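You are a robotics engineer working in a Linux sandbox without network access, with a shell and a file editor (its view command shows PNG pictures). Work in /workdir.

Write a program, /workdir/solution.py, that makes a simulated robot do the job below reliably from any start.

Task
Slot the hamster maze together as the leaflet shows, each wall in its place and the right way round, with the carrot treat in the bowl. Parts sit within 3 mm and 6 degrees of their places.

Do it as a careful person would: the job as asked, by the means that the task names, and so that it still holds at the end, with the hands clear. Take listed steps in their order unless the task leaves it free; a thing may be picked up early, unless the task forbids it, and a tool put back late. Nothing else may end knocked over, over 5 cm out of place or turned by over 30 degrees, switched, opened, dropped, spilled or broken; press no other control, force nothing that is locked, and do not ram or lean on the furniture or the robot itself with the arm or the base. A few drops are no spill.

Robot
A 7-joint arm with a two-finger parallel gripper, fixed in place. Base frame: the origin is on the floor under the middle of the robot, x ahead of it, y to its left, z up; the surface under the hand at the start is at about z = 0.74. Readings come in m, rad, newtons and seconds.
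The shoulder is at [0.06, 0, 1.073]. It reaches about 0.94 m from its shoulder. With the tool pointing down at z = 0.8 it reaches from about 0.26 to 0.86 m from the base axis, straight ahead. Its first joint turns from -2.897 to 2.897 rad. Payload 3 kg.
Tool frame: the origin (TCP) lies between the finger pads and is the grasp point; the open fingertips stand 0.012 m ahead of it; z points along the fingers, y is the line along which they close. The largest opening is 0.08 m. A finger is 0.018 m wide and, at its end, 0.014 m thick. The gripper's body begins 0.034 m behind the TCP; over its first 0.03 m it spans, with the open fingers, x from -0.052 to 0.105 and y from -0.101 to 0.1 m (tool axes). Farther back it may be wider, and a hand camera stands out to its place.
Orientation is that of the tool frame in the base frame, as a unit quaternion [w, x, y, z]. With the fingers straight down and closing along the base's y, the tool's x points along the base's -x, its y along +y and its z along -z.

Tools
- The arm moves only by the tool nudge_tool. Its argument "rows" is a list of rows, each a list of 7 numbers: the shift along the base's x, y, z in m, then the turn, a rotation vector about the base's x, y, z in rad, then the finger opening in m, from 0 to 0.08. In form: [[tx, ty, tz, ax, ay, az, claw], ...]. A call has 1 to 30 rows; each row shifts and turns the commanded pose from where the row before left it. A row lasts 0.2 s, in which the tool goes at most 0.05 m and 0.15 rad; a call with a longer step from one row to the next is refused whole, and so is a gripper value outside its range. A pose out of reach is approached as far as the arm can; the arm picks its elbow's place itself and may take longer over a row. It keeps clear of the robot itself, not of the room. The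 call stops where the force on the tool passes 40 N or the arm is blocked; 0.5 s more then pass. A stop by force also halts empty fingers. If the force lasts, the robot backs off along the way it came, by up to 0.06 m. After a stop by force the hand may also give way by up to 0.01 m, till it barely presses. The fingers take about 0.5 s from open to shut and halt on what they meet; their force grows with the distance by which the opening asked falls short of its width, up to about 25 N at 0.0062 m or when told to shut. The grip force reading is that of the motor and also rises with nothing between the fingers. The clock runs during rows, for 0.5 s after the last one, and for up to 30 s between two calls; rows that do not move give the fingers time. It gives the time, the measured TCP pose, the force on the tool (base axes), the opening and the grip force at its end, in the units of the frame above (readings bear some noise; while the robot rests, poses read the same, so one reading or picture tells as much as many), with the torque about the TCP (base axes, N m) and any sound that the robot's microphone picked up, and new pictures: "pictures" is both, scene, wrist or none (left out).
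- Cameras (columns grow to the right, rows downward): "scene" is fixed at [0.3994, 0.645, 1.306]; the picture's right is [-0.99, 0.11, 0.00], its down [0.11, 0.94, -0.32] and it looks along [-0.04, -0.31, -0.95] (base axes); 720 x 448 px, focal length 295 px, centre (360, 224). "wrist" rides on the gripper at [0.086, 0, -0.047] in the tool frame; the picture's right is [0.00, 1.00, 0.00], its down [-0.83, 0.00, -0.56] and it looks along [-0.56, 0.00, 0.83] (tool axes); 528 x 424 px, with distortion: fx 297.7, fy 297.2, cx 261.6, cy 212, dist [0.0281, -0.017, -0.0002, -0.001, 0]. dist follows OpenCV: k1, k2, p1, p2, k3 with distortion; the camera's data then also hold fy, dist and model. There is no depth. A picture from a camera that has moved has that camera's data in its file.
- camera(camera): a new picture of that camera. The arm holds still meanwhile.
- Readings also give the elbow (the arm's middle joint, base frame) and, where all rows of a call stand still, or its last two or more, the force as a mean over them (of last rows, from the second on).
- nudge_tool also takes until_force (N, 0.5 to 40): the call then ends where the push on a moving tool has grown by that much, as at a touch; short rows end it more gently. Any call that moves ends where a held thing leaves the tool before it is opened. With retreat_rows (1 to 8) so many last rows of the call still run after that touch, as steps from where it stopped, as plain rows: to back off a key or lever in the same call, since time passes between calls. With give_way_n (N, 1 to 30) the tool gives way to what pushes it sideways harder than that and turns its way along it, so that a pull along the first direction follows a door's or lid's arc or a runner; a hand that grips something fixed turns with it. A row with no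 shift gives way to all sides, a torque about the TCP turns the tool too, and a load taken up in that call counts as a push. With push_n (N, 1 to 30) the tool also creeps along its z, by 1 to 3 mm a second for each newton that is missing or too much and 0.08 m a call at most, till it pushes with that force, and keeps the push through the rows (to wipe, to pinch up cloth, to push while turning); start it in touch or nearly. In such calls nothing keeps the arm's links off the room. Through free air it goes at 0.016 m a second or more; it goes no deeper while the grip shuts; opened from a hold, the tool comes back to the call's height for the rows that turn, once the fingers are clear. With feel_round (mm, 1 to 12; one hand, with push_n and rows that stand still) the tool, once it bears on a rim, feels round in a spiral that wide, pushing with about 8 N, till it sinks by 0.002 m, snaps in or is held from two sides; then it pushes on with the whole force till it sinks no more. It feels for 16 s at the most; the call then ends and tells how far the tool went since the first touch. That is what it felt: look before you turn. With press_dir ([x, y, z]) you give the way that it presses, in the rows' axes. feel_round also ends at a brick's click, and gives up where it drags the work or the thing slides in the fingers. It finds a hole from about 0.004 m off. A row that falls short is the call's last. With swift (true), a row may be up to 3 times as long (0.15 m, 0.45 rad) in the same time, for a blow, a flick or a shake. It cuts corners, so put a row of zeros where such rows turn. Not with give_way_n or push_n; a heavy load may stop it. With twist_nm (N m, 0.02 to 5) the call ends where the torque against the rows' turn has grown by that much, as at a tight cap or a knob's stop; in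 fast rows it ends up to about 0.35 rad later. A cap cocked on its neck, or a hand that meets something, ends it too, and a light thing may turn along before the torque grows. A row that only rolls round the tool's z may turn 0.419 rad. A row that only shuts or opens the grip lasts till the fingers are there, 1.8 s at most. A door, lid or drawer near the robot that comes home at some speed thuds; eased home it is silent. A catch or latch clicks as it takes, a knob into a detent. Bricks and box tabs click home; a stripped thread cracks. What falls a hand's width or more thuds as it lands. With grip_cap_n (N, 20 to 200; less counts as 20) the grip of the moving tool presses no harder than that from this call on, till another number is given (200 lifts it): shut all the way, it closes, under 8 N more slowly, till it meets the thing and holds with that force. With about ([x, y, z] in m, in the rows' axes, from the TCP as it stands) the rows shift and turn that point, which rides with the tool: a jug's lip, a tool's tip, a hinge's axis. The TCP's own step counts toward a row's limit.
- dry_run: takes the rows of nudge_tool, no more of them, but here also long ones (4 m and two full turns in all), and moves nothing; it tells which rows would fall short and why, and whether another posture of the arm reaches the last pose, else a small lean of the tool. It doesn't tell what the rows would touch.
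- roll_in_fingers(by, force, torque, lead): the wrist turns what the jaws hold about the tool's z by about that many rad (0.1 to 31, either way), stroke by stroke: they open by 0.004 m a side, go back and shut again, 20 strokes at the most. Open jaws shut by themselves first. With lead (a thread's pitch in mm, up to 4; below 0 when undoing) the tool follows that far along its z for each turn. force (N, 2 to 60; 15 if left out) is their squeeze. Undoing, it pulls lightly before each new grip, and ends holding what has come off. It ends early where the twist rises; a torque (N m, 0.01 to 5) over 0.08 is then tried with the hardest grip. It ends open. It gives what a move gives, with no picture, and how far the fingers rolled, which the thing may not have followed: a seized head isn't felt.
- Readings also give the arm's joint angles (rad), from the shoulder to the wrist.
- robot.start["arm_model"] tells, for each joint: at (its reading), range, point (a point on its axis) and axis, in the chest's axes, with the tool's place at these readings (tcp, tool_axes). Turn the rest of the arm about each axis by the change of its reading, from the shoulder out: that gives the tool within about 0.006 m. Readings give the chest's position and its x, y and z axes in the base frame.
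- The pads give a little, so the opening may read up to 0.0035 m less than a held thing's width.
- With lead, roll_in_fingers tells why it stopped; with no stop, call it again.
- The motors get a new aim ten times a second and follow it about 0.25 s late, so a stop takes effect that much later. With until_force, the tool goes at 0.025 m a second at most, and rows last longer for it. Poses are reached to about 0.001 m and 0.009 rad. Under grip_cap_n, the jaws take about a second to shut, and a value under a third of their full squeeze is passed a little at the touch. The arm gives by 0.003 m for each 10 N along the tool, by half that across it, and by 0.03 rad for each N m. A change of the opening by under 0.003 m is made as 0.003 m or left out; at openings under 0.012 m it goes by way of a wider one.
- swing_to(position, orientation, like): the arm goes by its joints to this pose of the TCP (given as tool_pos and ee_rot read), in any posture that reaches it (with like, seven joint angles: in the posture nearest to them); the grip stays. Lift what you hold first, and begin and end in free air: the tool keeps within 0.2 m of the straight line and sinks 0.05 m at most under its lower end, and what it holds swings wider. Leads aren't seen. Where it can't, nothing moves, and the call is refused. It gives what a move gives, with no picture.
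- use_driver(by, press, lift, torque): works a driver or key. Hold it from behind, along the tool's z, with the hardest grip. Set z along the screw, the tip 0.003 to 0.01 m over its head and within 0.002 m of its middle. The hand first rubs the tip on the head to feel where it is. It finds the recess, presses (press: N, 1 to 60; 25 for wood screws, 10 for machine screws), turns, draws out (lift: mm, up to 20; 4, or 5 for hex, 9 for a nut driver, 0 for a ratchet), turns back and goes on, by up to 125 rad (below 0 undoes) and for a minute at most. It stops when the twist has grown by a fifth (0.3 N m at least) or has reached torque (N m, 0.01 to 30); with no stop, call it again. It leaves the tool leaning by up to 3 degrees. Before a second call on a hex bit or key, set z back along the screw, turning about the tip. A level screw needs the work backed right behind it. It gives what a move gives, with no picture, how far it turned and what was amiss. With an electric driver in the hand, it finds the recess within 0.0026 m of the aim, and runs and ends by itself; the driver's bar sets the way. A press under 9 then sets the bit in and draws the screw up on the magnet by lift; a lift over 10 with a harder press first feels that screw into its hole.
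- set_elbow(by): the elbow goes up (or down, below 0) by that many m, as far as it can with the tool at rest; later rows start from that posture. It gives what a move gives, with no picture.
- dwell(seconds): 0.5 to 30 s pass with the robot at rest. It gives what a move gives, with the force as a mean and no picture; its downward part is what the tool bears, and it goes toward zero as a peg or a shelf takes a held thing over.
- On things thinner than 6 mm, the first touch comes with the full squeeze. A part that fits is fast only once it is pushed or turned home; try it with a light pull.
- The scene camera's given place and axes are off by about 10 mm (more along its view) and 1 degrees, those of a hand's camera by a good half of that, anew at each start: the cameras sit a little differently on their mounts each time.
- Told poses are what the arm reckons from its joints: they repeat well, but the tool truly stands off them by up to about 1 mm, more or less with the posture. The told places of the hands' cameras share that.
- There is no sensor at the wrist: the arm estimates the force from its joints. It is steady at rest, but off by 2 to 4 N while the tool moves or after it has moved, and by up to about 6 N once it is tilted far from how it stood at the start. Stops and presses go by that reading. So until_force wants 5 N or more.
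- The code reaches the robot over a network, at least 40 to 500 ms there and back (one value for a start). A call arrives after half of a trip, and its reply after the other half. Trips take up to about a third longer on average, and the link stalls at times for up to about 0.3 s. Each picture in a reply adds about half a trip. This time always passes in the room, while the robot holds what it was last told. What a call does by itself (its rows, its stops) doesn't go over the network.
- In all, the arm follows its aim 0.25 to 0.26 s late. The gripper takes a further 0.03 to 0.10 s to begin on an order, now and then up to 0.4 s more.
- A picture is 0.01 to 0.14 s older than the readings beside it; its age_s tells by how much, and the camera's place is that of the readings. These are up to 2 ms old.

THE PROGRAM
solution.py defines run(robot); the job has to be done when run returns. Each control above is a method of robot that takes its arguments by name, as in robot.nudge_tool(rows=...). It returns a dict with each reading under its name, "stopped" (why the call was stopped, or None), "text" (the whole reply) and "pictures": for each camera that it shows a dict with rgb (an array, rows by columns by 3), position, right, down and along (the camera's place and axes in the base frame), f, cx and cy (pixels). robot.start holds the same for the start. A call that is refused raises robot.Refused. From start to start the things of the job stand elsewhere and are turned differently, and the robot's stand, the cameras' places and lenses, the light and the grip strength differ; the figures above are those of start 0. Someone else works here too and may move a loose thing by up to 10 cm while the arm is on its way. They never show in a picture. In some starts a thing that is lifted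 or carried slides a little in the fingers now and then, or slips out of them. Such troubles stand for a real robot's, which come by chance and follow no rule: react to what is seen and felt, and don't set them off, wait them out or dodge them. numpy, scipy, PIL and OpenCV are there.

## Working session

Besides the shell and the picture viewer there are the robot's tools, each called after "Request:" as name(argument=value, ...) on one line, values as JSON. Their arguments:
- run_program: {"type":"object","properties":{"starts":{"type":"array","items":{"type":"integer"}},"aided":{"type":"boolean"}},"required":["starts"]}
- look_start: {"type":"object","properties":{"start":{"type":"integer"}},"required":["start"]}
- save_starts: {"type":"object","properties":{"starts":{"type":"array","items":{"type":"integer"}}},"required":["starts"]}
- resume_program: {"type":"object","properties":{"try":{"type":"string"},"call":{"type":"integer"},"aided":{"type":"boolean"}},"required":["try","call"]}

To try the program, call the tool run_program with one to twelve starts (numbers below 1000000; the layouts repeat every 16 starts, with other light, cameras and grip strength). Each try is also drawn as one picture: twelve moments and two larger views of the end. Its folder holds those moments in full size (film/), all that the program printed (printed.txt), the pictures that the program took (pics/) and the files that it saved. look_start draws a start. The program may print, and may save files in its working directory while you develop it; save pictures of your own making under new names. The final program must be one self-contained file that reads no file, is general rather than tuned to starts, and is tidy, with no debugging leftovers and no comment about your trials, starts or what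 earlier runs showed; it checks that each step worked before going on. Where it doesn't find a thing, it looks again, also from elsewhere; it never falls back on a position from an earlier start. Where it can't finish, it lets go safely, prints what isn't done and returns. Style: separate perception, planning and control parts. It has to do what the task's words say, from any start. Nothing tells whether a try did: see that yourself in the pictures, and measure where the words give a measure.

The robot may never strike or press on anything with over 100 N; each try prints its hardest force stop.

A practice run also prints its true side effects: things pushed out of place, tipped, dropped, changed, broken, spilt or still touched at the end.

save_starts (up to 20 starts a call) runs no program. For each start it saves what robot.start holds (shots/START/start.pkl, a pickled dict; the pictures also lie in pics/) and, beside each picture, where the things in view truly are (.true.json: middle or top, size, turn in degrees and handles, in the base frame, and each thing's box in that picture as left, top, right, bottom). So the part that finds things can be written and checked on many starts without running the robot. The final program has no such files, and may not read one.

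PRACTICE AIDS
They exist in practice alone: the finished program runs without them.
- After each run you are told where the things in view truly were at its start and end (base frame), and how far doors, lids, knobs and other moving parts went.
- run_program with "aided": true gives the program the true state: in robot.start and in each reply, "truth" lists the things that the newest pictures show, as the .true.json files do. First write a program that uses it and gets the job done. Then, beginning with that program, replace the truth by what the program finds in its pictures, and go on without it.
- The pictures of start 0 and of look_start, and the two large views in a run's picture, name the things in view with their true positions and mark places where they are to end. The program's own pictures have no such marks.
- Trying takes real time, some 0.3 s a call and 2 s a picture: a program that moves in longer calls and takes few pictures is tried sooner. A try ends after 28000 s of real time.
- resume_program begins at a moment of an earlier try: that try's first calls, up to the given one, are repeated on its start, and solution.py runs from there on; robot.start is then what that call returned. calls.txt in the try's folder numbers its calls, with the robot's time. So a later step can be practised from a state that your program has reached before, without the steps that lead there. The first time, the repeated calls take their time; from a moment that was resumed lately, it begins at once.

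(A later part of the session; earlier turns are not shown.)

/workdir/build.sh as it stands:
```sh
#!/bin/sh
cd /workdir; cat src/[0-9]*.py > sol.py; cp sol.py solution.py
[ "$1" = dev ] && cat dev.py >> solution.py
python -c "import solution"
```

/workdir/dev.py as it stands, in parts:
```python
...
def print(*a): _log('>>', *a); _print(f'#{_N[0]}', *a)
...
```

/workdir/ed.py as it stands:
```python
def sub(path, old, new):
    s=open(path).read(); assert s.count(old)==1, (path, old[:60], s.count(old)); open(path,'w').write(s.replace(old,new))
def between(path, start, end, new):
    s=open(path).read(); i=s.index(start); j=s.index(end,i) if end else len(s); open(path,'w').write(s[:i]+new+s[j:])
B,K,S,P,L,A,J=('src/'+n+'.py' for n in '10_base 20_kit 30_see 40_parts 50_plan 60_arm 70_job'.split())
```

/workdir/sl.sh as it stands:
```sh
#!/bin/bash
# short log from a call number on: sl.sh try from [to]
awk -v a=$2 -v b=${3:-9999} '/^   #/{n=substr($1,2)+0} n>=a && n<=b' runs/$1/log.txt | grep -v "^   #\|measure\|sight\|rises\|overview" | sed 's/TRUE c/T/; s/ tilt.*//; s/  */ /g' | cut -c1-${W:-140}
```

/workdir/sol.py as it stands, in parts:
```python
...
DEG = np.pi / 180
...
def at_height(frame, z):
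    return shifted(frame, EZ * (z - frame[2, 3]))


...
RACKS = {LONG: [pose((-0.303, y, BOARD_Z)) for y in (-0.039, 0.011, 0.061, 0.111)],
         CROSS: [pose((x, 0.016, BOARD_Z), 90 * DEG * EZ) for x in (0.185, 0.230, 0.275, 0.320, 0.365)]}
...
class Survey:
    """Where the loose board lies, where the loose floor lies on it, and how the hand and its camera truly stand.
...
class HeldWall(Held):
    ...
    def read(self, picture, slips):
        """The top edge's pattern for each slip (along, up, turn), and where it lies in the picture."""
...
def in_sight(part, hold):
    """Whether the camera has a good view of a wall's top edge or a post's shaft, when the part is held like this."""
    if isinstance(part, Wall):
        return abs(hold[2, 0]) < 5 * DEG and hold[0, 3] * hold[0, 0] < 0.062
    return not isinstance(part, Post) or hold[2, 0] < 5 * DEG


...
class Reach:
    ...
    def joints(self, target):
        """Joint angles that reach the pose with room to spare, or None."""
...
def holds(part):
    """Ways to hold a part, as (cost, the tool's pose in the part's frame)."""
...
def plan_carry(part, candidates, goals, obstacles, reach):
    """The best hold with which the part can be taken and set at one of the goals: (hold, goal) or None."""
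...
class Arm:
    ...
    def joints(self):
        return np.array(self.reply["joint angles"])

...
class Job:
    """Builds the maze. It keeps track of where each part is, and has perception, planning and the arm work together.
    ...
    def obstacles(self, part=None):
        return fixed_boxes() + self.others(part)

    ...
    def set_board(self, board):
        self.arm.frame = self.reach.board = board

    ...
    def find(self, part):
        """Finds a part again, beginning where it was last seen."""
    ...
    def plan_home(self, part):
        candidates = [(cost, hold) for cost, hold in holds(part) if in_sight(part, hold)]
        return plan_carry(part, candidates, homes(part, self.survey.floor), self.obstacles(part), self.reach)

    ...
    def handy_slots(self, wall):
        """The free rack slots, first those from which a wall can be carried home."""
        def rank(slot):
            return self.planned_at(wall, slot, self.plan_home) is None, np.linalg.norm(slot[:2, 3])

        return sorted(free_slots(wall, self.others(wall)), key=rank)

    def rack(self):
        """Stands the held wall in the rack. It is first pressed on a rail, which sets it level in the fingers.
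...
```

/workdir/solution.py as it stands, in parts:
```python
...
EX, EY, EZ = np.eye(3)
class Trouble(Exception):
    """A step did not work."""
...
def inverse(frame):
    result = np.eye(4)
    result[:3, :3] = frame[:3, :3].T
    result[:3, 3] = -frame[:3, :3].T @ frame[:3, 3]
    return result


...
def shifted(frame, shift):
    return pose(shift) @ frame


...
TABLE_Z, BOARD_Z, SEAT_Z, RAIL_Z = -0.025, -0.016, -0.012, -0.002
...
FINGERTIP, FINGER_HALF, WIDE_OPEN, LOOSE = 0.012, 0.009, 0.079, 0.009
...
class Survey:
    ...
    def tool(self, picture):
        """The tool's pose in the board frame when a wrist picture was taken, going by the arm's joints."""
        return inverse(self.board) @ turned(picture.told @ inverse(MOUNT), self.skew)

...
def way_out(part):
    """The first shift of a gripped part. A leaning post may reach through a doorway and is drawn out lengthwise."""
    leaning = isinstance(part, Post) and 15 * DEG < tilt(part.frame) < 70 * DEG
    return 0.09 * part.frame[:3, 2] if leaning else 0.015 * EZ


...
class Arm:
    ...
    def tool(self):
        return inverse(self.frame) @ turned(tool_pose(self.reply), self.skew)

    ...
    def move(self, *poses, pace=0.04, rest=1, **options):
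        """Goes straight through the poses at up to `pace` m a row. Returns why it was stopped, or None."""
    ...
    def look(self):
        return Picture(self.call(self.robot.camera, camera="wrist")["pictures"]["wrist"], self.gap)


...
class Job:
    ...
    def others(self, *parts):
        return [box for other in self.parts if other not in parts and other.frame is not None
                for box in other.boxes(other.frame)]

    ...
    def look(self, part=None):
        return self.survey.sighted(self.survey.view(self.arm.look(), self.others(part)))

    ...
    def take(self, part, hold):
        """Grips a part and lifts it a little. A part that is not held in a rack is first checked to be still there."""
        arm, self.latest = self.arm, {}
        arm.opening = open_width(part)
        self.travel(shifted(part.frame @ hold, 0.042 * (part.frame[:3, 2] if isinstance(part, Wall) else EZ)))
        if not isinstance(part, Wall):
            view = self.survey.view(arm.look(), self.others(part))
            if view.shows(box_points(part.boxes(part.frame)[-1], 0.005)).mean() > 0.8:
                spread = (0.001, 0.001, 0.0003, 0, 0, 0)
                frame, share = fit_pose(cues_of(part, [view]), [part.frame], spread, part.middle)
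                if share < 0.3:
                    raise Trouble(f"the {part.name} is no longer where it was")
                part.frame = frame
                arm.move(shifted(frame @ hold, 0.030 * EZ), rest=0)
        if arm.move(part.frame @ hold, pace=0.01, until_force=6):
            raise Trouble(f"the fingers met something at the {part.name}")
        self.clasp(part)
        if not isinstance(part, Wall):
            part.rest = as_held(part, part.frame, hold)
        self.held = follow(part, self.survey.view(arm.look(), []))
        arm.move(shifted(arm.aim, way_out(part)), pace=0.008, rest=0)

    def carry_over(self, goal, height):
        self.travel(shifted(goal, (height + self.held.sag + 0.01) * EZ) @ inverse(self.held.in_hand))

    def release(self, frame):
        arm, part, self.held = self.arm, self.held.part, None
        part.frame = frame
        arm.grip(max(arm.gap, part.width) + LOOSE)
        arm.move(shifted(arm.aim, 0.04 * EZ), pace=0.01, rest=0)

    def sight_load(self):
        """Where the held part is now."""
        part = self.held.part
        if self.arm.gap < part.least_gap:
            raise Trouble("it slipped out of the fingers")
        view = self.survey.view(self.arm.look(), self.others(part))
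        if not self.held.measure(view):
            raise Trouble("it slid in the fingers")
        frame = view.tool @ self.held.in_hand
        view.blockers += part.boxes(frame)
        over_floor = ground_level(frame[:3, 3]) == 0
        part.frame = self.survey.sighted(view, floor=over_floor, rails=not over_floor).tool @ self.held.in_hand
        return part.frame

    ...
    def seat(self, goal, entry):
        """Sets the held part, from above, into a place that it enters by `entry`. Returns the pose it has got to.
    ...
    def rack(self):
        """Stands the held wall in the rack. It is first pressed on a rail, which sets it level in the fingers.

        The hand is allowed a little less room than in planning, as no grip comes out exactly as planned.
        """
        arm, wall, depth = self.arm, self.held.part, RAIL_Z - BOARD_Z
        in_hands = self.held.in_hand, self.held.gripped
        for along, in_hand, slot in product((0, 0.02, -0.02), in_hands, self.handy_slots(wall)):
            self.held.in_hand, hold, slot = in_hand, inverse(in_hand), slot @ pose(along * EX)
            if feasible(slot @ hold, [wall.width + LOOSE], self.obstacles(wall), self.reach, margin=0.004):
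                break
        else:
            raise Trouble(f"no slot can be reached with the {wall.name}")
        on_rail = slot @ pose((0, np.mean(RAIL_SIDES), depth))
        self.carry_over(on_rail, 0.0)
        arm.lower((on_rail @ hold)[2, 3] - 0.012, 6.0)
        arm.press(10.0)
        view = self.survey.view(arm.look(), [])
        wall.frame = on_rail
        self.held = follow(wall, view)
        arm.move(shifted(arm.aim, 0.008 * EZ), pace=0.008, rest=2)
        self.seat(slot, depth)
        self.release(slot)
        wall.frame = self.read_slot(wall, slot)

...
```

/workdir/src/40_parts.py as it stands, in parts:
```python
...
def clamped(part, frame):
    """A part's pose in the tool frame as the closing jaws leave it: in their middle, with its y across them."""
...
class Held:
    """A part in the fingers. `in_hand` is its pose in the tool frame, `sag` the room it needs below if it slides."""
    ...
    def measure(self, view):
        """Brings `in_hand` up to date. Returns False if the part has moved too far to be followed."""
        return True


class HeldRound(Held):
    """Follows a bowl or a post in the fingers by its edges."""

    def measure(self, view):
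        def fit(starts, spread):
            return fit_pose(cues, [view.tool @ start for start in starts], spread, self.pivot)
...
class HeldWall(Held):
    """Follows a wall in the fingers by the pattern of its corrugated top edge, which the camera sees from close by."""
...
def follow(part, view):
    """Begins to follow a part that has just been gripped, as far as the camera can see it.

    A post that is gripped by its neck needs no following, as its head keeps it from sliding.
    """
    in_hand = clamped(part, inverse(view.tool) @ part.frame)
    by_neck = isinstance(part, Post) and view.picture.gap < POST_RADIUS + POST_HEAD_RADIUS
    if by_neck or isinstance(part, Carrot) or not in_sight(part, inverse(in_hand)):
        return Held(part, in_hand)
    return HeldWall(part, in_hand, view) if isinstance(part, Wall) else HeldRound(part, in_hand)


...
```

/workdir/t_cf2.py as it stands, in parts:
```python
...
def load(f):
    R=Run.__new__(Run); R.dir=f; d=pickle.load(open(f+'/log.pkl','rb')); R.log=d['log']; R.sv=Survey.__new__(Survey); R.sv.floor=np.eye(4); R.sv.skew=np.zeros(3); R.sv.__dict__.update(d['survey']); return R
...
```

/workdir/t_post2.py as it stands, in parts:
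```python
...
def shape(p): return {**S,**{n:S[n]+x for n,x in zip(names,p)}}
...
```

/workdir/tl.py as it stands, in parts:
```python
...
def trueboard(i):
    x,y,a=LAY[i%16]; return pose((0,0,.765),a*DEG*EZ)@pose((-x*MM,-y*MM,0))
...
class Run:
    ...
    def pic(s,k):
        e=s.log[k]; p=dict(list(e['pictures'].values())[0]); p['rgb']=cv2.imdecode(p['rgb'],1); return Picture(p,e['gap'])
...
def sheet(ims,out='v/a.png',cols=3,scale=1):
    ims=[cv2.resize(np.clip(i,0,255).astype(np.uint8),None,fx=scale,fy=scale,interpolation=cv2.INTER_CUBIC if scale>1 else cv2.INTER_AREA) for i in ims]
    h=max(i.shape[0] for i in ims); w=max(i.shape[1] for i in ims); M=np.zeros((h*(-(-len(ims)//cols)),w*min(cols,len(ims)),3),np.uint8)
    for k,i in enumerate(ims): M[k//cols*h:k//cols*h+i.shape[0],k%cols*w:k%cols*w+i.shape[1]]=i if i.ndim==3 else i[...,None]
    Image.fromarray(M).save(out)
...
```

View /workdir/runs/072_start244/film.png

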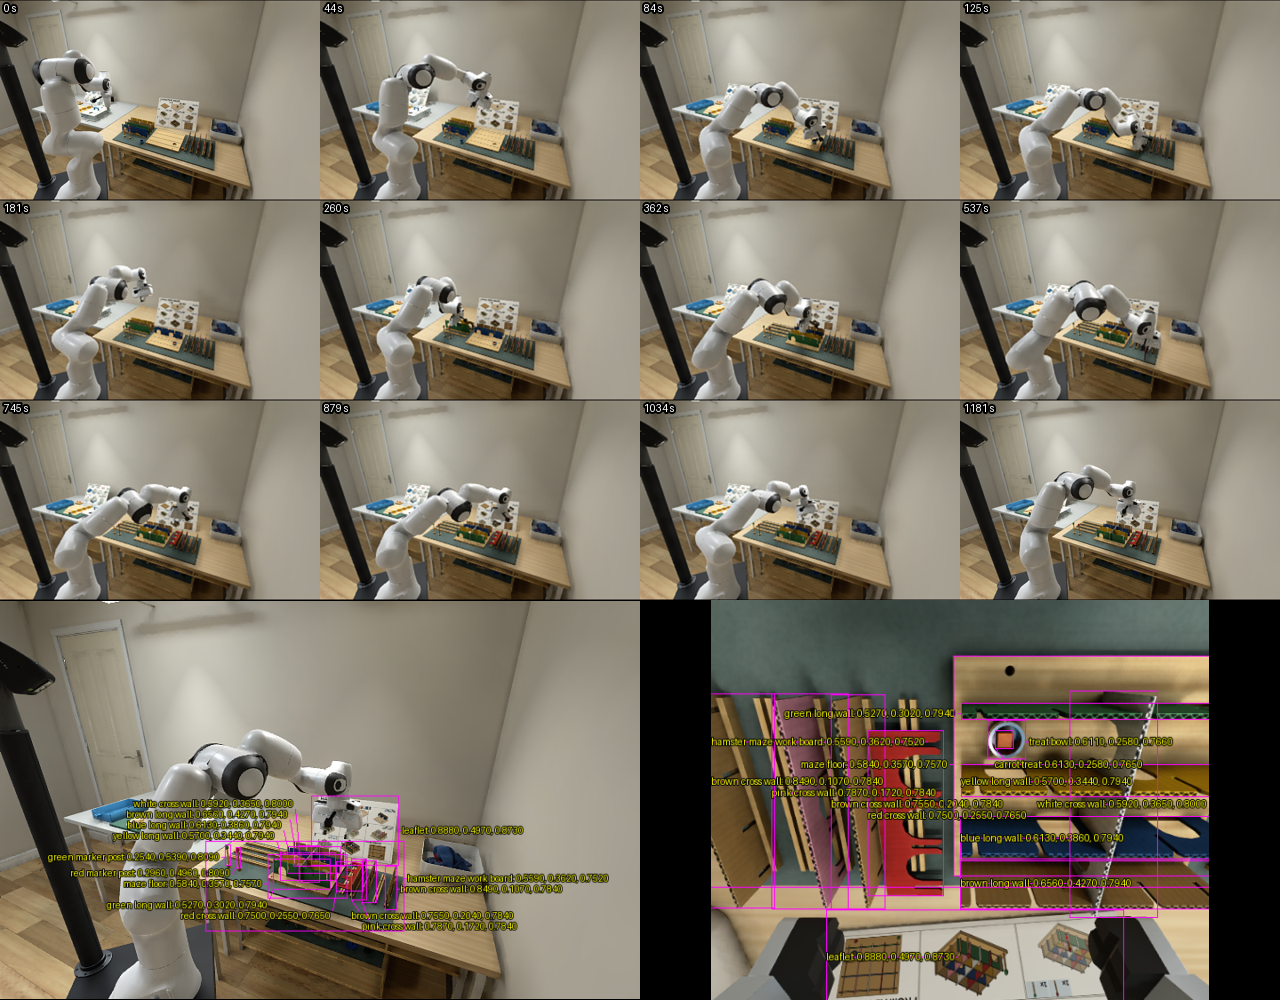

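```bash
cd /workdir && grep -n "moved" runs/072_start244/log.txt | cut -c1-100 | head -40; W=130 ./sl.sh 072_start244 275 380
```

```text
304: board moved [17.7 -0.8  0. ] [ 0.   0.  -0.7]
305: floor moved [-3.3  0.5  0. ] [0. 0. 0.]
>> red cross wall: the red cross wall does not go into its place
 rack
>> red cross wall: no slot can be reached with the red cross wall
 search pic129 c[51.3 46.4 8.6] yaw 88.9 roll 76.7 pitch 1.2
 locate pic131 0.07 c[ 42.7 52.5 199.8] yaw 81.3 roll 174.1 pitch 23.8
 locate pic133 0.06 c[ 34.9 45.3 206.1] yaw 84.6 roll 164.4 pitch 22.1
 locate pic135 0.81 c[54.8 48. -0. ] yaw -90.3 roll -90.1 pitch 0.2
 found pic135 c[54.8 48. -0. ] yaw -90.3 roll -90.1 pitch 0.2 
>> red cross wall: the red cross wall can't be reached
```

```bash
cd /workdir && awk '/^   #/{n=substr($1,2)+0} n>=275 && n<=358' runs/072_start244/log.txt | grep "^   #" | sed 's/  */ /g; s/ q3.*w[-0-9.,]* / /; s/nudge //' | cut -c1-125
```

```text
 #275 t556 at[314.9 -74.1 97.4] off[ 0.1 -0.1 -0.6] [0.1 0.2 0. ] F[-2.9 -2.5 -0.3] gap 3.8 
 #276 t559 at[314.6 -74. 35. ] off[-0.2 0. -1. ] [0.1 0.2 0. ] F[-1. -0.7 -0.1] gap 3.8 
 #277 t562 at[316. -73.2 30.1] off[ 1.2 0.8 -5.9] [0.1 0. 0. ] F[-3.4 -1.3 10.4] gap 3.8 
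 #279 t563 at[315.3 -73.8 30.9] off[-0.7 -0.6 -3.2] [-0.1 0.1 0. ] F[-0.6 -0.2 -2.9] gap 3.8 
 #281 t564 at[320.1 -74. 34.3] off[-0.8 -1.2 -2.8] [-0.1 -0. 0.1] F[-1.8 -0.5 -2.2] gap 3.8 
 #283 t566 at[319.9 -72.9 34.4] off[-1. -0.7 -2.5] [-0.3 0.1 0.1] F[-2.9 -1.7 -2.2] gap 3.8 
 #285 t567 at[320.1 -73.9 34.4] off[-0.8 -1.3 -2.3] [-0.2 -0.2 0.2] F[-2.2 -1.6 -2.3] gap 3.8 
 #286 t569 at[320.6 -73.7 29.8] off[-0.3 -1.1 18.5] [-0.3 -0. 0.2] F[-0.6 -0.1 -1. ] gap 3.8 TOUCH
 #288 t572 at[320. -72.8 30. ] off[-0.6 0.9 0.2] [ 0. -0.3 -0. ] F[-0.2 -0.5 4.6] gap 3.8 
 #289 t573 at[320.1 -72.9 29.9] off[ 0.1 -0.1 18.6] [0. 0.1 0. ] F[-0.8 -3. -1. ] gap 3.8 TOUCH
 #291 t574 at[319.9 -73.4 38.2] off[-0.1 -0.6 -0.1] [-0. -0. 0.] F[-0.5 -1.2 -4.5] gap 3.8 
 #293 t576 at[320.2 -74. 33.6] off[-0.1 -1. -0.6] [-0.2 0.3 0.1] F[-0.3 -1.3 -2.1] gap 3.8 
 #295 t577 at[319.9 -72.9 33.6] off[-0.1 -0.9 -0.8] [-0.3 0.5 0.1] F[ 0.2 -2.5 -2.6] gap 3.8 
 #297 t578 at[319.8 -73.1 33.7] off[-0.2 -0.6 -0.9] [ 0.3 0.3 -0.3] F[-0.1 -1.4 -2.1] gap 3.8 
 #298 t580 at[320.3 -72.9 29.8] off[ 0.4 -0.3 18.5] [ 0.3 0.3 -0.3] F[-0.1 -1. -2.1] gap 3.8 TOUCH
 #300 t583 at[320.3 -72.6 29.9] off[-0.1 0.2 0.1] [-0.3 -0.2 0.3] F[-2. -1.4 5.5] gap 3.8 
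 #301 t584 at[320.8 -72.7 29.8] off[ 0.5 -0.1 18.5] [0.1 0.2 0. ] F[-1.2 -1.5 -1.4] gap 3.8 TOUCH
 #303 t586 at[319.4 -72.9 37.5] off[-1.3 -0.2 -0.9] [ 0. 0. -0.] F[ 0. -0.7 -2.9] gap 3.8 
 #305 t587 at[319.8 -73.7 34.7] off[-0.8 -0.4 -0.4] [ 0.2 -0.1 -0.2] F[-2.7 -1.4 -2.5] gap 3.8 
 #307 t588 at[319.1 -73.4 34.2] off[-1. -0.6 -0.5] [ 0.5 -0.2 -0.4] F[-2.9 -3. -2.4] gap 3.8 
 #309 t590 at[319.2 -72.9 33.6] off[-1.1 -0.5 -1.1] [-0.1 0. -0.1] F[-0.5 -1.2 -2.7] gap 3.8 
 #310 t592 at[319.6 -72.6 29.6] off[-0.7 -0.2 18.3] [ 0.3 -0.3 -0. ] F[-1.7 -1. 2. ] gap 3.8 TOUCH
 #312 t594 at[319.8 -72.9 29.6] off[ 0.1 -0.3 -0. ] [-0.1 -0.1 -0. ] F[-1.4 -0.4 4.8] gap 3.8 
 #313 t596 at[319.9 -72.9 29.5] off[ 0.1 0. 18.2] [-0.1 0.3 -0. ] F[-1.5 -1.8 -0.1] gap 3.8 TOUCH
 #315 t597 at[319.2 -72.7 38.8] off[-0.7 0.1 -0.5] [-0. -0.1 0. ] F[-1.2 0.2 -2.8] gap 3.8 
 #317 t598 at[320.6 -73.1 34.4] off[-0.9 0.3 -0.2] [-0. -0.3 -0. ] F[-1.8 -0.9 -1. ] gap 3.8 
 #319 t600 at[320.5 -73.1 34.3] off[-1.1 0.1 -0.2] [-0.1 0. -0. ] F[-1.5 -0.9 -0.8] gap 3.8 
 #321 t601 at[320.6 -73.2 34.5] off[-1.2 0.2 0.1] [-0.1 -0.1 -0. ] F[-0.8 0.2 -2. ] gap 3.8 
 #322 t603 at[320.8 -73.3 29.3] off[-1. 0.1 18. ] [-0.1 -0. -0. ] F[-1.2 -0.5 0.2] gap 3.8 TOUCH
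 #324 t605 at[320.9 -73.1 29.3] off[ 0.1 0.1 -0. ] [-0.1 -0.1 -0. ] F[-2.1 -0.5 4.9] gap 3.8 
 #325 t607 at[321.1 -72.9 29.2] off[ 0.2 0.2 17.9] [0.1 0.1 0. ] F[-1.6 -0.3 -0.6] gap 3.8 TOUCH
 #327 t608 at[320.6 -73.3 38. ] off[-0.5 -0.4 0. ] [-0. -0.1 -0. ] F[-0.5 -1.1 -2.1] gap 3.8 
 #329 t610 at[320.6 -72.3 34. ] off[ 0.3 -0.3 -0.2] [ 0. -0.3 -0. ] F[-1.6 0.4 -3.3] gap 3.8 
 #331 t611 at[319.2 -72.2 34.3] off[-0.6 -0.3 -0. ] [-0.2 0.1 -0. ] F[-0.4 0.4 -2. ] gap 3.8 
 #333 t612 at[320.6 -72.7 34.2] off[ 0. -0.6 -0. ] [-0.1 -0.1 -0. ] F[-1.6 0.3 -1.8] gap 3.8 
 #334 t614 at[320.8 -72.6 29.2] off[ 0.2 -0.5 17.9] [-0.2 0. -0. ] F[-0.1 2.2 -1.8] gap 3.8 TOUCH
 #336 t617 at[320.3 -71.6 29.4] off[-0.5 1.1 0.2] [ 0.1 -0.3 -0. ] F[-0.4 -0.7 4.2] gap 3.8 
 #337 t618 at[320.8 -71.4 29.3] off[ 0.4 0.1 18. ] [-0. 0.3 0. ] F[-0.6 0.6 -3.4] gap 3.8 TOUCH
 #339 t620 at[320.1 -72.4 37.3] off[-0.7 -1. -1.1] [-0. -0.1 -0. ] F[-1. 0.4 -2.8] gap 3.8 
 #341 t621 at[320.9 -74.1 34.3] off[ 0. -0.6 -0.8] [-0.1 -0.1 0. ] F[-2.6 1.5 -2. ] gap 3.8 
 #343 t622 at[319.5 -74.8 34.3] off[-0.5 -1. -0.5] [-0.1 -0.3 0. ] F[-1.3 0.2 -2.6] gap 3.8 
 #345 t624 at[319.6 -74.8 34.3] off[-0.9 -1.4 -0.4] [0.3 0.1 0. ] F[-2. 1.1 -3.8] gap 3.8 
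 #346 t626 at[320.2 -74.5 29. ] off[-0.2 -1.2 17.7] [0.3 0.1 0. ] F[ 0.1 0.4 -1.4] gap 3.8 TOUCH
 #348 t628 at[320.4 -73.6 29.2] off[0.1 1. 0.2] [ 0. -0.3 -0. ] F[-2.1 0.3 4.2] gap 3.8 
 #349 t630 at[320.6 -73.5 29. ] off[ 0.2 0.1 17.7] [-0.1 0.1 0. ] F[-1.3 -0.1 -0.7] gap 3.8 TOUCH
 #351 t631 at[319.4 -74.3 37.7] off[-1.2 -0.8 -0.6] [-0. -0. -0.] F[-2.2 -1.4 -3.8] gap 3.8 
 #352 t634 at[196.1 -92.2 300.1] off[-1. -1.1 -0.5] [ 0. -0.1 0.2] F[-1.3 -1.5 -1.6] gap 3.8 
 #353 t636 at[197.1 -91.5 300.5] off[ 0. -0.4 -0.1] [ 0. -0.1 0.2] F[-2. -1.8 -1.5] gap 3.8 
 #355 t638 at[ 29.8 10.5 309. ] off[ 0.2 -0.1 0.4] [-0.3 0.2 -0.3] F[ 0.4 -0.4 -1.8] gap 3.8 
 #357 t648 at[ 29.8 11. 236.9] off[ 0.2 0.5 229.7] [-0.3 0.1 -0.1] F[-1.3 -2.6 -1.9] gap 3.8 TOUCH
 #358 t649 at[ 29.7 11.1 237. ] off[-0.1 0.1 0.1] [0. 0. 0.] F[-1.5 -2.7 -1.8] gap 12.9 
```

```bash
cd /workdir; python - <<'E'
import glob,re,collections
import numpy as np
cnt=collections.Counter(); 
for d in sorted(glob.glob('runs/0[4567]*_start*/log.txt')):
    n=int(d.split('/')[1][:3])
    if n not in (42,43,44,46,53,54,63,69,72): continue
    for blk in open(d).read().split('\n== ')[1:]:
        if 'wall' not in blk.split('\n')[0]: continue
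        for t in blk.split('\n take ')[1:]:
            L=t.split('\n'); m=re.search(r'hold \[([^\]]*)\] lean (\S+)',L[0]); h=[float(x) for x in m[1].split()]
            ev=next((l for l in L[1:] if l.startswith('>>') or 'measure' in l),'')
            off=abs(h[0])>=30; kind='ok'
            if ev.startswith('>>') and 'complete' not in ev: kind='slip' if 'slipped' in ev else ev[:70]
            elif 'measure False' in ev: kind='lost'
            elif ev:
                v=[float(x) for x in re.sub(r'[\[\]]',' ',ev.split('slid')[1]).split()]
                if max(map(abs,v[3:]))>1.5 or max(map(abs,v[:3]))>3: kind='slid'
            cnt[off,kind]+=1
            if kind not in('ok','slip') or (off and kind=='slip'): print(d.split('/')[1][4:],blk.split('\n')[0][:12],h[0],m[2],kind,re.sub(' +',' ',ev.split('slid')[1]) if kind=='slid' else '')
print(cnt)
E
```

```text
start130 blue long wa 40.0 -0 slip 
start145 yellow long  0.0 -0 >> yellow long wall: the yellow long wall stood in the way of a finger 
start145 red cross wa -10.0 -0 >> red cross wall: the fingers met something at the red cross wall 
start152 blue long wa 40.0 -0 lost 
start153 yellow long  0.0 -0 lost 
start158 blue long wa 40.0 -0 slip 
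start163 white cross  -5.0 -0 lost 
start184 brown cross  -60.0 -0 slip 
start188 green long w 0.0 -0 lost 
start190 green long w 0.0 -0 lost 
start190 green long w 0.0 -0 slid  [3.8 0. 0.7] [0. 2. 0.]
start190 green long w 0.0 -0 lost 
start190 green long w 0.0 -0 slid  [3.6 0. 0.4] [0. 2.1 0. ]
start191 pink cross w 0.0 -0 lost 
start191 pink cross w 0.0 -0 lost 
start192 brown cross  0.0 -0 lost 
start195 brown long w 0.0 -0 lost 
start197 red cross wa -50.0 -0 lost 
start201 brown long w 0.0 -0 lost 
start201 red cross wa 0.0 -0 >> red cross wall: the fingers met something at the red cross wall 
start201 brown cross  -5.0 -0 lost 
start203 brown cross  0.0 -0 >> brown cross wall: the brown cross wall is not in the fingers 
start203 brown cross  0.0 -0 >> brown cross wall: the brown cross wall is not in the fingers 
start203 brown cross  0.0 -0 >> brown cross wall: the brown cross wall is not in the fingers 
start203 brown cross  0.0 -0 >> brown cross wall: the brown cross wall is not in the fingers 
start203 brown cross  0.0 -0 >> brown cross wall: the brown cross wall is not in the fingers 
start203 brown cross  0.0 -0 >> brown cross wall: the brown cross wall is not in the fingers 
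start203 brown cross  0.0 -0 >> brown cross wall: the brown cross wall is not in the fingers 
start203 brown cross  0.0 -0 >> brown cross wall: the brown cross wall is not in the fingers 
start203 brown cross  0.0 -0 >> brown cross wall: the brown cross wall is not in the fingers 
start203 brown cross  0.0 -0 >> brown cross wall: the brown cross wall is not in the fingers 
start203 brown cross  0.0 -0 >> brown cross wall: the brown cross wall is not in the fingers 
start211 blue long wa 40.0 -0 lost 
start211 pink cross w 0.0 -0 lost 
start216 brown long w 0.0 -0 lost 
start217 brown long w 0.0 -0 lost 
start209 brown cross  -50.0 -0 slip 
start222 white cross  -5.0 -0 lost 
start225 brown cross  -5.0 -0 lost 
start239 red cross wa 0.0 -0 lost 
start243 brown cross  -50.0 -0 slip 
start244 red cross wa -60.0 10 >> red cross wall: the arm was stopped on its way (stopped in row 12:  
Counter({(False, 'ok'): 767, (True, 'ok'): 193, (False, 'lost'): 17, (False, 'slip'): 14, (False, '>> brown cross wall: the brown cross wall is not in the fingers'): 11, (True, 'slip'): 5, (True, 'lost'): 3, (False, '>> red cross wall: the fingers met something at the red cross wall'): 2, (False, 'slid'): 2, (False, '>> yellow long wall: the yellow long wall stood in the way of a finger'): 1, (True, '>> red cross wall: the arm was stopped on its way (stopped in row 12: '): 1})
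```

```bash
cd /workdir && sed -n 547,574p src/40_parts.py; grep -n " take\|  pic.*measure\| rack" runs/072_start228/log.txt | sed -n '/320\./,$p' | cut -c1-90 | grep -A2 "take c\[\(320\|365\|275\)"; python - <<'E'
from tl import *
r=Run('072_start228')
ks=[k for k,e in enumerate(r.log) if e['held'] is None and 0.003<e['gap']<0.005]
print(ks)
sheet([r.pic(k).rgb for k in (ks[5],ks[5]+1,ks[8],ks[8]+1,ks[9],ks[9]+1)],cols=3,scale=.8)
E
```

```text
        points = np.stack(np.broadcast_arrays(along + cos * x + sin * z, y, up - sin * x + cos * z), axis=-1)
        pixels = picture.project(self.camera, apply(self.gripped, points + self.pivot))
        grey = np.log(cv2.GaussianBlur(picture.rgb.sum(axis=2), (0, 0), 1.0) + 20)
        values = sample(grey, pixels.reshape(len(slips), -1, 2)).reshape(pixels.shape[:-1])
        return values - ndimage.gaussian_filter1d(values, 12, axis=2), picture.contains(pixels)

    def likeness(self, picture, slips):
        values, inside = self.read(picture, slips)
        a, b = values * inside, self.pattern * inside
        match = np.sum(a * b, axis=(1, 2)) / np.sqrt(np.sum(a * a, axis=(1, 2)) * np.sum(b * b, axis=(1, 2)) + 1e-9)
        return match * np.minimum(inside.mean(axis=(1, 2)) + 0.25, 1)

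    def measure(self, view):
        def best(slips):
            likeness = self.likeness(view.picture, slips)
            score = likeness - np.minimum(0.03 * np.linalg.norm(slips[:, :2], axis=1) / MM, 0.06)
            return slips[np.argmax(score)], likeness[np.argmax(score)]

        slip, likeness = best(np.vstack([grid([0], [0], np.arange(-6, 6, 0.1) * DEG), self.slip]))
        for scale in (0.4, 0.3, 0.3, 0.2, 0.1, 0.05):
            slip, likeness = best(slip + scale * grid(*[np.arange(-2, 3)] * 3) * (MM, MM, DEG))
        if likeness < 0.75 or np.abs(slip[:2]).max() > 0.002:
            self.sag = 0.12
            return False
        self.slip, self.in_hand = slip, self.slid(*slip)
        return True


220: take c[320.   16.1  19. ] yaw 90.0 roll 0.0 pitch -0.0 hold [-60.   0.  50.] lean 10 
225: rack
247: take c[185.   16.7  19. ] yaw 90.0 roll 0.0 pitch -0.0 hold [-5.  0. 50.] lean -0 
--
302: take c[275.  16.  19.] yaw 90.0 roll 0.0 pitch -0.0 hold [-50.   0.  50.] lean -0 
308:  pic93 measure True slid [-0.  0. -0.] [ 0. -0.  0.]
311:  pic94 measure True slid [-0.  0. -0.] [ 0. -0.  0.]
--
329: take c[365.  16.  19.] yaw 90.0 roll 0.0 pitch -0.0 hold [-50.   0.  59.] lean 20 
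334: rack
355: take c[185.   18.6  19. ] yaw 90.0 roll 0.0 pitch -0.0 hold [-10.   0.  50.] lean -0 
[33, 40, 47, 54, 63, 69, 78, 85, 92, 99, 108]
```

View /workdir/v/a.png

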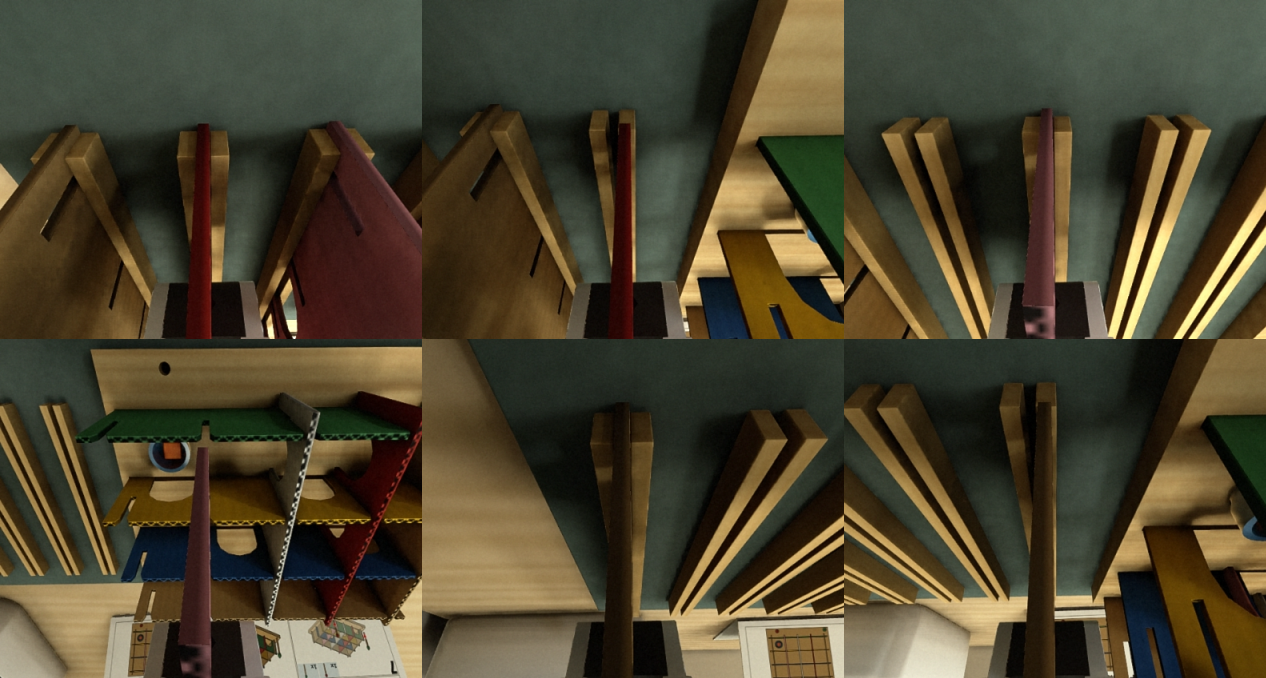

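```bash
cd /workdir && python - <<'E'
from tl import *
import re
ims=[]
for name in ('044_start152','054_start197','063_start211','072_start239','069_start222','063_start216'):
    r=Run(name); t=open(r.dir+'/log.txt').read()
    k=int(re.search(r'pic(\d+) measure False',t)[1]); ims+= [r.pic(k-1).rgb[100:,130:400],r.pic(k).rgb[100:,130:400]]
sheet(ims,out='v/b.png',cols=6,scale=.8)
E
```

```text
(no output)
```

View /workdir/v/b.png

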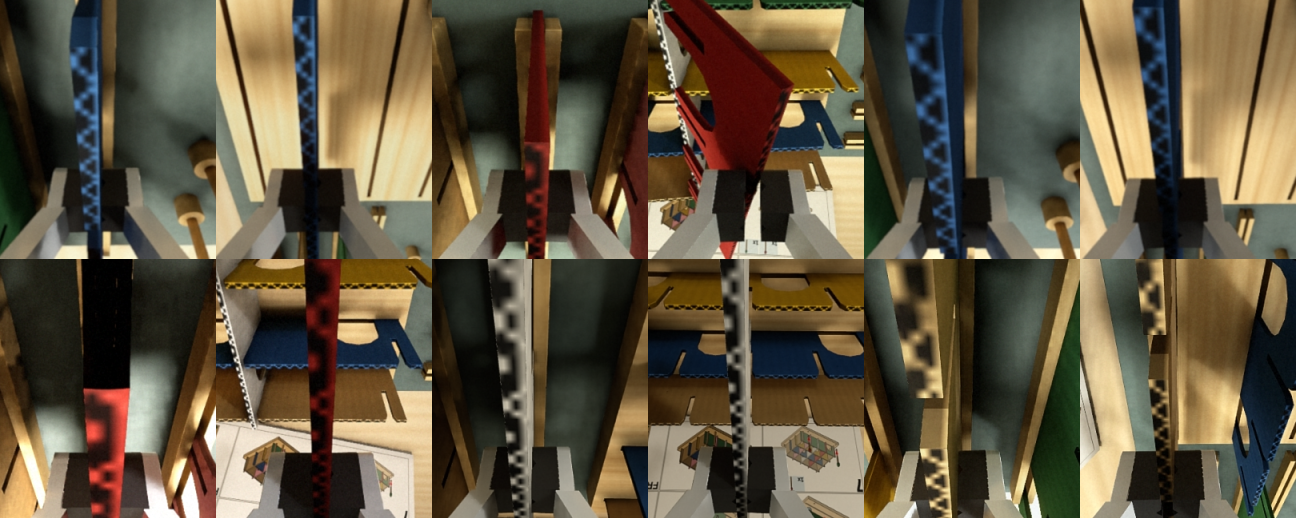

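```bash
cd /workdir
cat > t_far2.py <<'E'
from tl import *
for i in (4,5,1,14):
    s=pickle.load(open(f'shots/{i}/start.pkl','rb'))
    class R: start=s
    job=Job(R); job.set_board(trueboard(i)); job.survey=Survey.__new__(Survey); job.survey.floor=np.eye(4); P=job.parts
    for p,k in zip(P[2:11],(0,2,1,3,0,3,1,2,4)): p.frame=RACKS[p.shape][k]
    P[0].frame,P[1].frame=P[0].home,P[1].home
    for w in P[2:11]:
        plan=job.plan_home(w); tag='home'
        if not plan: plan=plan_carry(w,holds(w),job.handy_slots(w)[:1],job.obstacles(w),job.reach); tag='RERACK'
        h=plan[0]
        if abs(h[0,3])>.02 or tag!='home':
            T=w.frame@h; top=max([z for z in np.arange(.1,.36,.01) if job.reach.joints(at_height(T,z)) is not None])
            G=plan[1]@h; top2=max([z for z in np.arange(.1,.36,.01) if job.reach.joints(at_height(G,z)) is not None])
            print(i,w.name,tag,h[0,3],round(np.arcsin(h[2,0])/DEG),'seen' if in_sight(w,h) else 'UNSEEN','top %.2f %.2f'%(top,top2))
        w.frame=w.home
E
python t_far2.py; cat mkres.py d_one.py
```

```text
4 blue long wall home 0.04 0 seen top 0.35 0.35
4 red cross wall RERACK -0.06 -10 UNSEEN top 0.30 0.35
4 pink cross wall home -0.05 0 seen top 0.28 0.35
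4 brown cross wall RERACK -0.04 -30 UNSEEN top 0.32 0.35
5 blue long wall home 0.04 0 seen top 0.35 0.35
5 red cross wall home -0.05 0 seen top 0.29 0.35
5 brown cross wall home -0.06 0 seen top 0.18 0.35
1 blue long wall home 0.04 0 seen top 0.35 0.35
1 yellow long wall home 0.06 0 seen top 0.17 0.35
1 brown cross wall home -0.05 0 seen top 0.27 0.35
14 blue long wall home 0.04 0 seen top 0.35 0.35
14 brown cross wall home -0.05 0 seen top 0.31 0.35
"""mkres.py TRY CALL [extra.py]: dev build that resumes from a logged state."""
import sys,pickle,base64,glob,os
os.system('./build.sh dev')
d=glob.glob(f'runs/{sys.argv[1]}')[0]; call=int(sys.argv[2]); L=pickle.load(open(d+'/log.pkl','rb'))
st=L['state'][call]
import numpy as np
import re
before=None; txt=open(d+'/log.txt').read(); txt=txt[:txt.index(f'#{max(n for n in map(int,re.findall(r"#(\d+) ",txt)) if n<=call)} ')]
if 'wall' in txt[txt.rindex('== '):].split('\n')[0] and ' take' in txt[txt.rindex('== '):]:
    ks=[int(k) for k in re.findall(r'overview pics (\d+) (\d+)',txt[:txt.rindex(' take')])[-1]]
    n=int(re.search(r'#(\d+) ',txt[txt.rindex(' take'):]).group(1))
    before=dict(logs=[L['log'][k] for k in ks],frames=L['state'][n-1]['frames']); print('before',ks)
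if int(os.path.basename(d)[:3])<=57:
    for F in [st['frames']]+([before['frames']] if before else []): F[9],F[10]=F[10],F[9]
blob=base64.b64encode(pickle.dumps(dict(before=before,call=call,survey={**L['survey'],'board':st.get('board',L['survey']['board']),'floor':np.eye(4) if st.get('floor') is None else st['floor']},frames=st['frames'],start=L['start']))).decode()
s=open('solution.py').read()+f"\n_RESUME = {blob!r}\n"
for f in sys.argv[3:]: s+=open(f).read()
open('solution.py','w').write(s); print(os.path.basename(d),[int(x[2]) for x in st['frames']])

COUNT = 1
def _one(self):
    for part in [p for p in self.parts if p not in self.done][:COUNT]:
        if not self.fit(part, part.frame is not None and KNOWN): break
        self.done.append(part)
Job.build = _one
KNOWN = True
```

```bash
cd /workdir && grep -n "def clamped" -A10 src/40_parts.py && python - <<'E'
from ed import *
sub(P,'''        """Brings `in_hand` up to date. Returns False if the part has moved too far to be followed."""
        return True

''','''        """Brings `in_hand` up to date. Returns False if the part has moved too far to be followed."""
        return True

    def allow_for_swing(self):
        """Leaves room below for a wall that slides to the fingertips and swings round them, to hang by a corner."""
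        along, _, up = np.abs(self.pivot)
        self.sag = np.hypot(self.part.shape.half + along, self.part.shape.height) + FINGERTIP - up

''')
sub(P,"            self.sag = 0.12\n","            self.allow_for_swing()\n")
sub(P,'''    if by_neck or isinstance(part, Carrot) or not in_sight(part, inverse(in_hand)):
        return Held(part, in_hand)
    return HeldWall(part, in_hand, view) if isinstance(part, Wall) else HeldRound(part, in_hand)
''','''    if in_sight(part, inverse(in_hand)) and not by_neck and not isinstance(part, Carrot):
        return HeldWall(part, in_hand, view) if isinstance(part, Wall) else HeldRound(part, in_hand)
    held = Held(part, in_hand)
    if isinstance(part, Wall):
        held.allow_for_swing()
    return held
''')
sub(J,'''        """Grips a part and lifts it a little. A part that is not held in a rack is first checked to be still there."""
''','''        """Grips a part and lifts it. A part that is not held in a rack is first checked to be still there.

        A wall is looked at once it is up: had it turned in the fingers, its end would drag the rack along.
        """
''')
sub(J,'''        arm.move(shifted(arm.aim, way_out(part)), pace=0.008, rest=0)

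''','''        arm.move(shifted(arm.aim, way_out(part)), pace=0.008, rest=0)
        if isinstance(self.held, HeldWall):
            arm.move(shifted(arm.aim, 0.1 * EZ))
            self.watch_load()

''')
sub(J,'''    def sight_load(self):
        """Where the held part is now."""
        part = self.held.part
        if self.arm.gap < part.least_gap:
            raise Trouble("it slipped out of the fingers")
        view = self.survey.view(self.arm.look(), self.others(part))
        if not self.held.measure(view):
            raise Trouble("it slid in the fingers")
        frame = view.tool @ self.held.in_hand
''','''    def watch_load(self):
        """Looks how the held part sits in the fingers. Returns the view."""
        part = self.held.part
        if self.arm.gap < part.least_gap:
            raise Trouble("it slipped out of the fingers")
        view = self.survey.view(self.arm.look(), self.others(part))
        if not self.held.measure(view):
            raise Trouble("it slid in the fingers")
        return view

    def sight_load(self):
        """Where the held part is now."""
        part, view = self.held.part, self.watch_load()
        frame = view.tool @ self.held.in_hand
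''')
sub(J,'''        view = self.survey.view(arm.look(), [])
        wall.frame = on_rail
        self.held = follow(wall, view)
        arm.move(shifted(arm.aim, 0.008 * EZ), pace=0.008, rest=2)
        self.seat(slot, depth)
        self.release(slot)
''','''        wall.frame, on_corner = on_rail, arm.tool[2, 3] > RAIL_Z + wall.shape.height + FINGERTIP + 0.005
        view = self.survey.view(arm.look(), [])
        self.held = Held(wall, clamped(wall, inverse(view.tool) @ on_rail)) if on_corner else follow(wall, view)
        arm.move(shifted(arm.aim, 0.008 * EZ), pace=0.008, rest=2)
        self.seat(slot, depth)
        self.release(slot)
        if on_corner:
            raise Trouble("it hung by a corner, and was left to tip into its slot")
''')
E
./build.sh dev; python lint.py 120; python mkres.py 072_start244 242 d_one.py
```

```text
475:def clamped(part, frame):
476-    """A part's pose in the tool frame as the closing jaws leave it: in their middle, with its y across them."""
477-    up = unit(frame[:3, 2] * (1, 0, 1))
478-    across = EY * (np.sign(frame[1, 1]) if isinstance(part, Wall) else 1)
479-    result = pose(frame[:3, 3] * (1, 0, 1))
480-    result[:3, :3] = np.array([np.cross(across, up), across, up]).T
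481-    return result
482-
483-
484-def as_held(part, frame, hold):
485-    """A part's pose, turned about its own z as `clamped` will turn it for this hold."""
unused run
local likeliest {'row'}
local measure {'view'}
long []
before [79, 80]
072_start244 [1, 1, 1, 1, 1, 1, 1, 0, 0, 0, 0, 0, 0]
```

Request:
resume_program(try="072_start244", call=242)

```text
start 244: the program ran to its end; ended at 2135 s after 365 calls; force stops 0; side effects: none; picture: runs/073_start244/film.png
truly, at the start (base frame, m): green long wall middle [0.459, 0.496, 0.79], turned -45.0 degrees; yellow long wall middle [0.53, 0.566, 0.79], turned -45.0 degrees; blue long wall middle [0.424, 0.46, 0.79], turned -45.0 degrees; brown long wall middle [0.494, 0.531, 0.79], turned -45.0 degrees; brown cross wall middle [0.839, 0.122, 0.784], turned -45.0 degrees; red cross wall middle [0.903, 0.059, 0.784], turned -45.0 degrees; white cross wall middle [0.808, 0.154, 0.784], turned -45.0 degrees; pink cross wall middle [0.871, 0.091, 0.784], turned -45.0 degrees; brown cross wall middle [0.935, 0.027, 0.784], turned -45.0 degrees; green marker post middle [0.334, 0.451, 0.809], turned -45.0 degrees; red marker post middle [0.376, 0.409, 0.809], turned -45.0 degrees; treat bowl middle [0.453, 0.305, 0.762], turned -140.0 degrees; carrot treat middle [0.733, 0.112, 0.756], turned -51.0 degrees
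truly, at the end (base frame, m): green long wall middle [0.61, 0.218, 0.794], turned -45.0 degrees; yellow long wall middle [0.652, 0.26, 0.794], turned -45.0 degrees; blue long wall middle [0.695, 0.302, 0.794], turned -45.0 degrees; brown long wall middle [0.737, 0.345, 0.794], turned -45.0 degrees; brown cross wall middle [0.839, 0.122, 0.784], turned -45.0 degrees; red cross wall middle [0.888, 0.054, 0.765], turned 10.0 degrees; white cross wall middle [0.674, 0.281, 0.8], turned -45.0 degrees; pink cross wall middle [0.871, 0.091, 0.784], turned -45.0 degrees; brown cross wall middle [0.935, 0.027, 0.784], turned -45.0 degrees; green marker post middle [0.334, 0.451, 0.809], turned -45.0 degrees; red marker post middle [0.376, 0.409, 0.809], turned -45.0 degrees; treat bowl middle [0.695, 0.174, 0.766], turned -79.0 degrees; maze floor middle [0.666, 0.274, 0.757], turned -45.0 degrees; hamster maze work board middle [0.641, 0.278, 0.752], turned -45.0 degrees
#252 red cross wall: it slipped out of the fingers
#294 red cross wall: the red cross wall can't be reached
#375 red cross wall: the red cross wall can't be reached
#478 red cross wall: the red cross wall can't be reached
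#597 red cross wall: it slipped out of the fingers
#607 Not in place: red cross wall, brown cross wall, pink cross wall, brown cross wall, red post, green post.
calls [365] pics 116 real 2929
```

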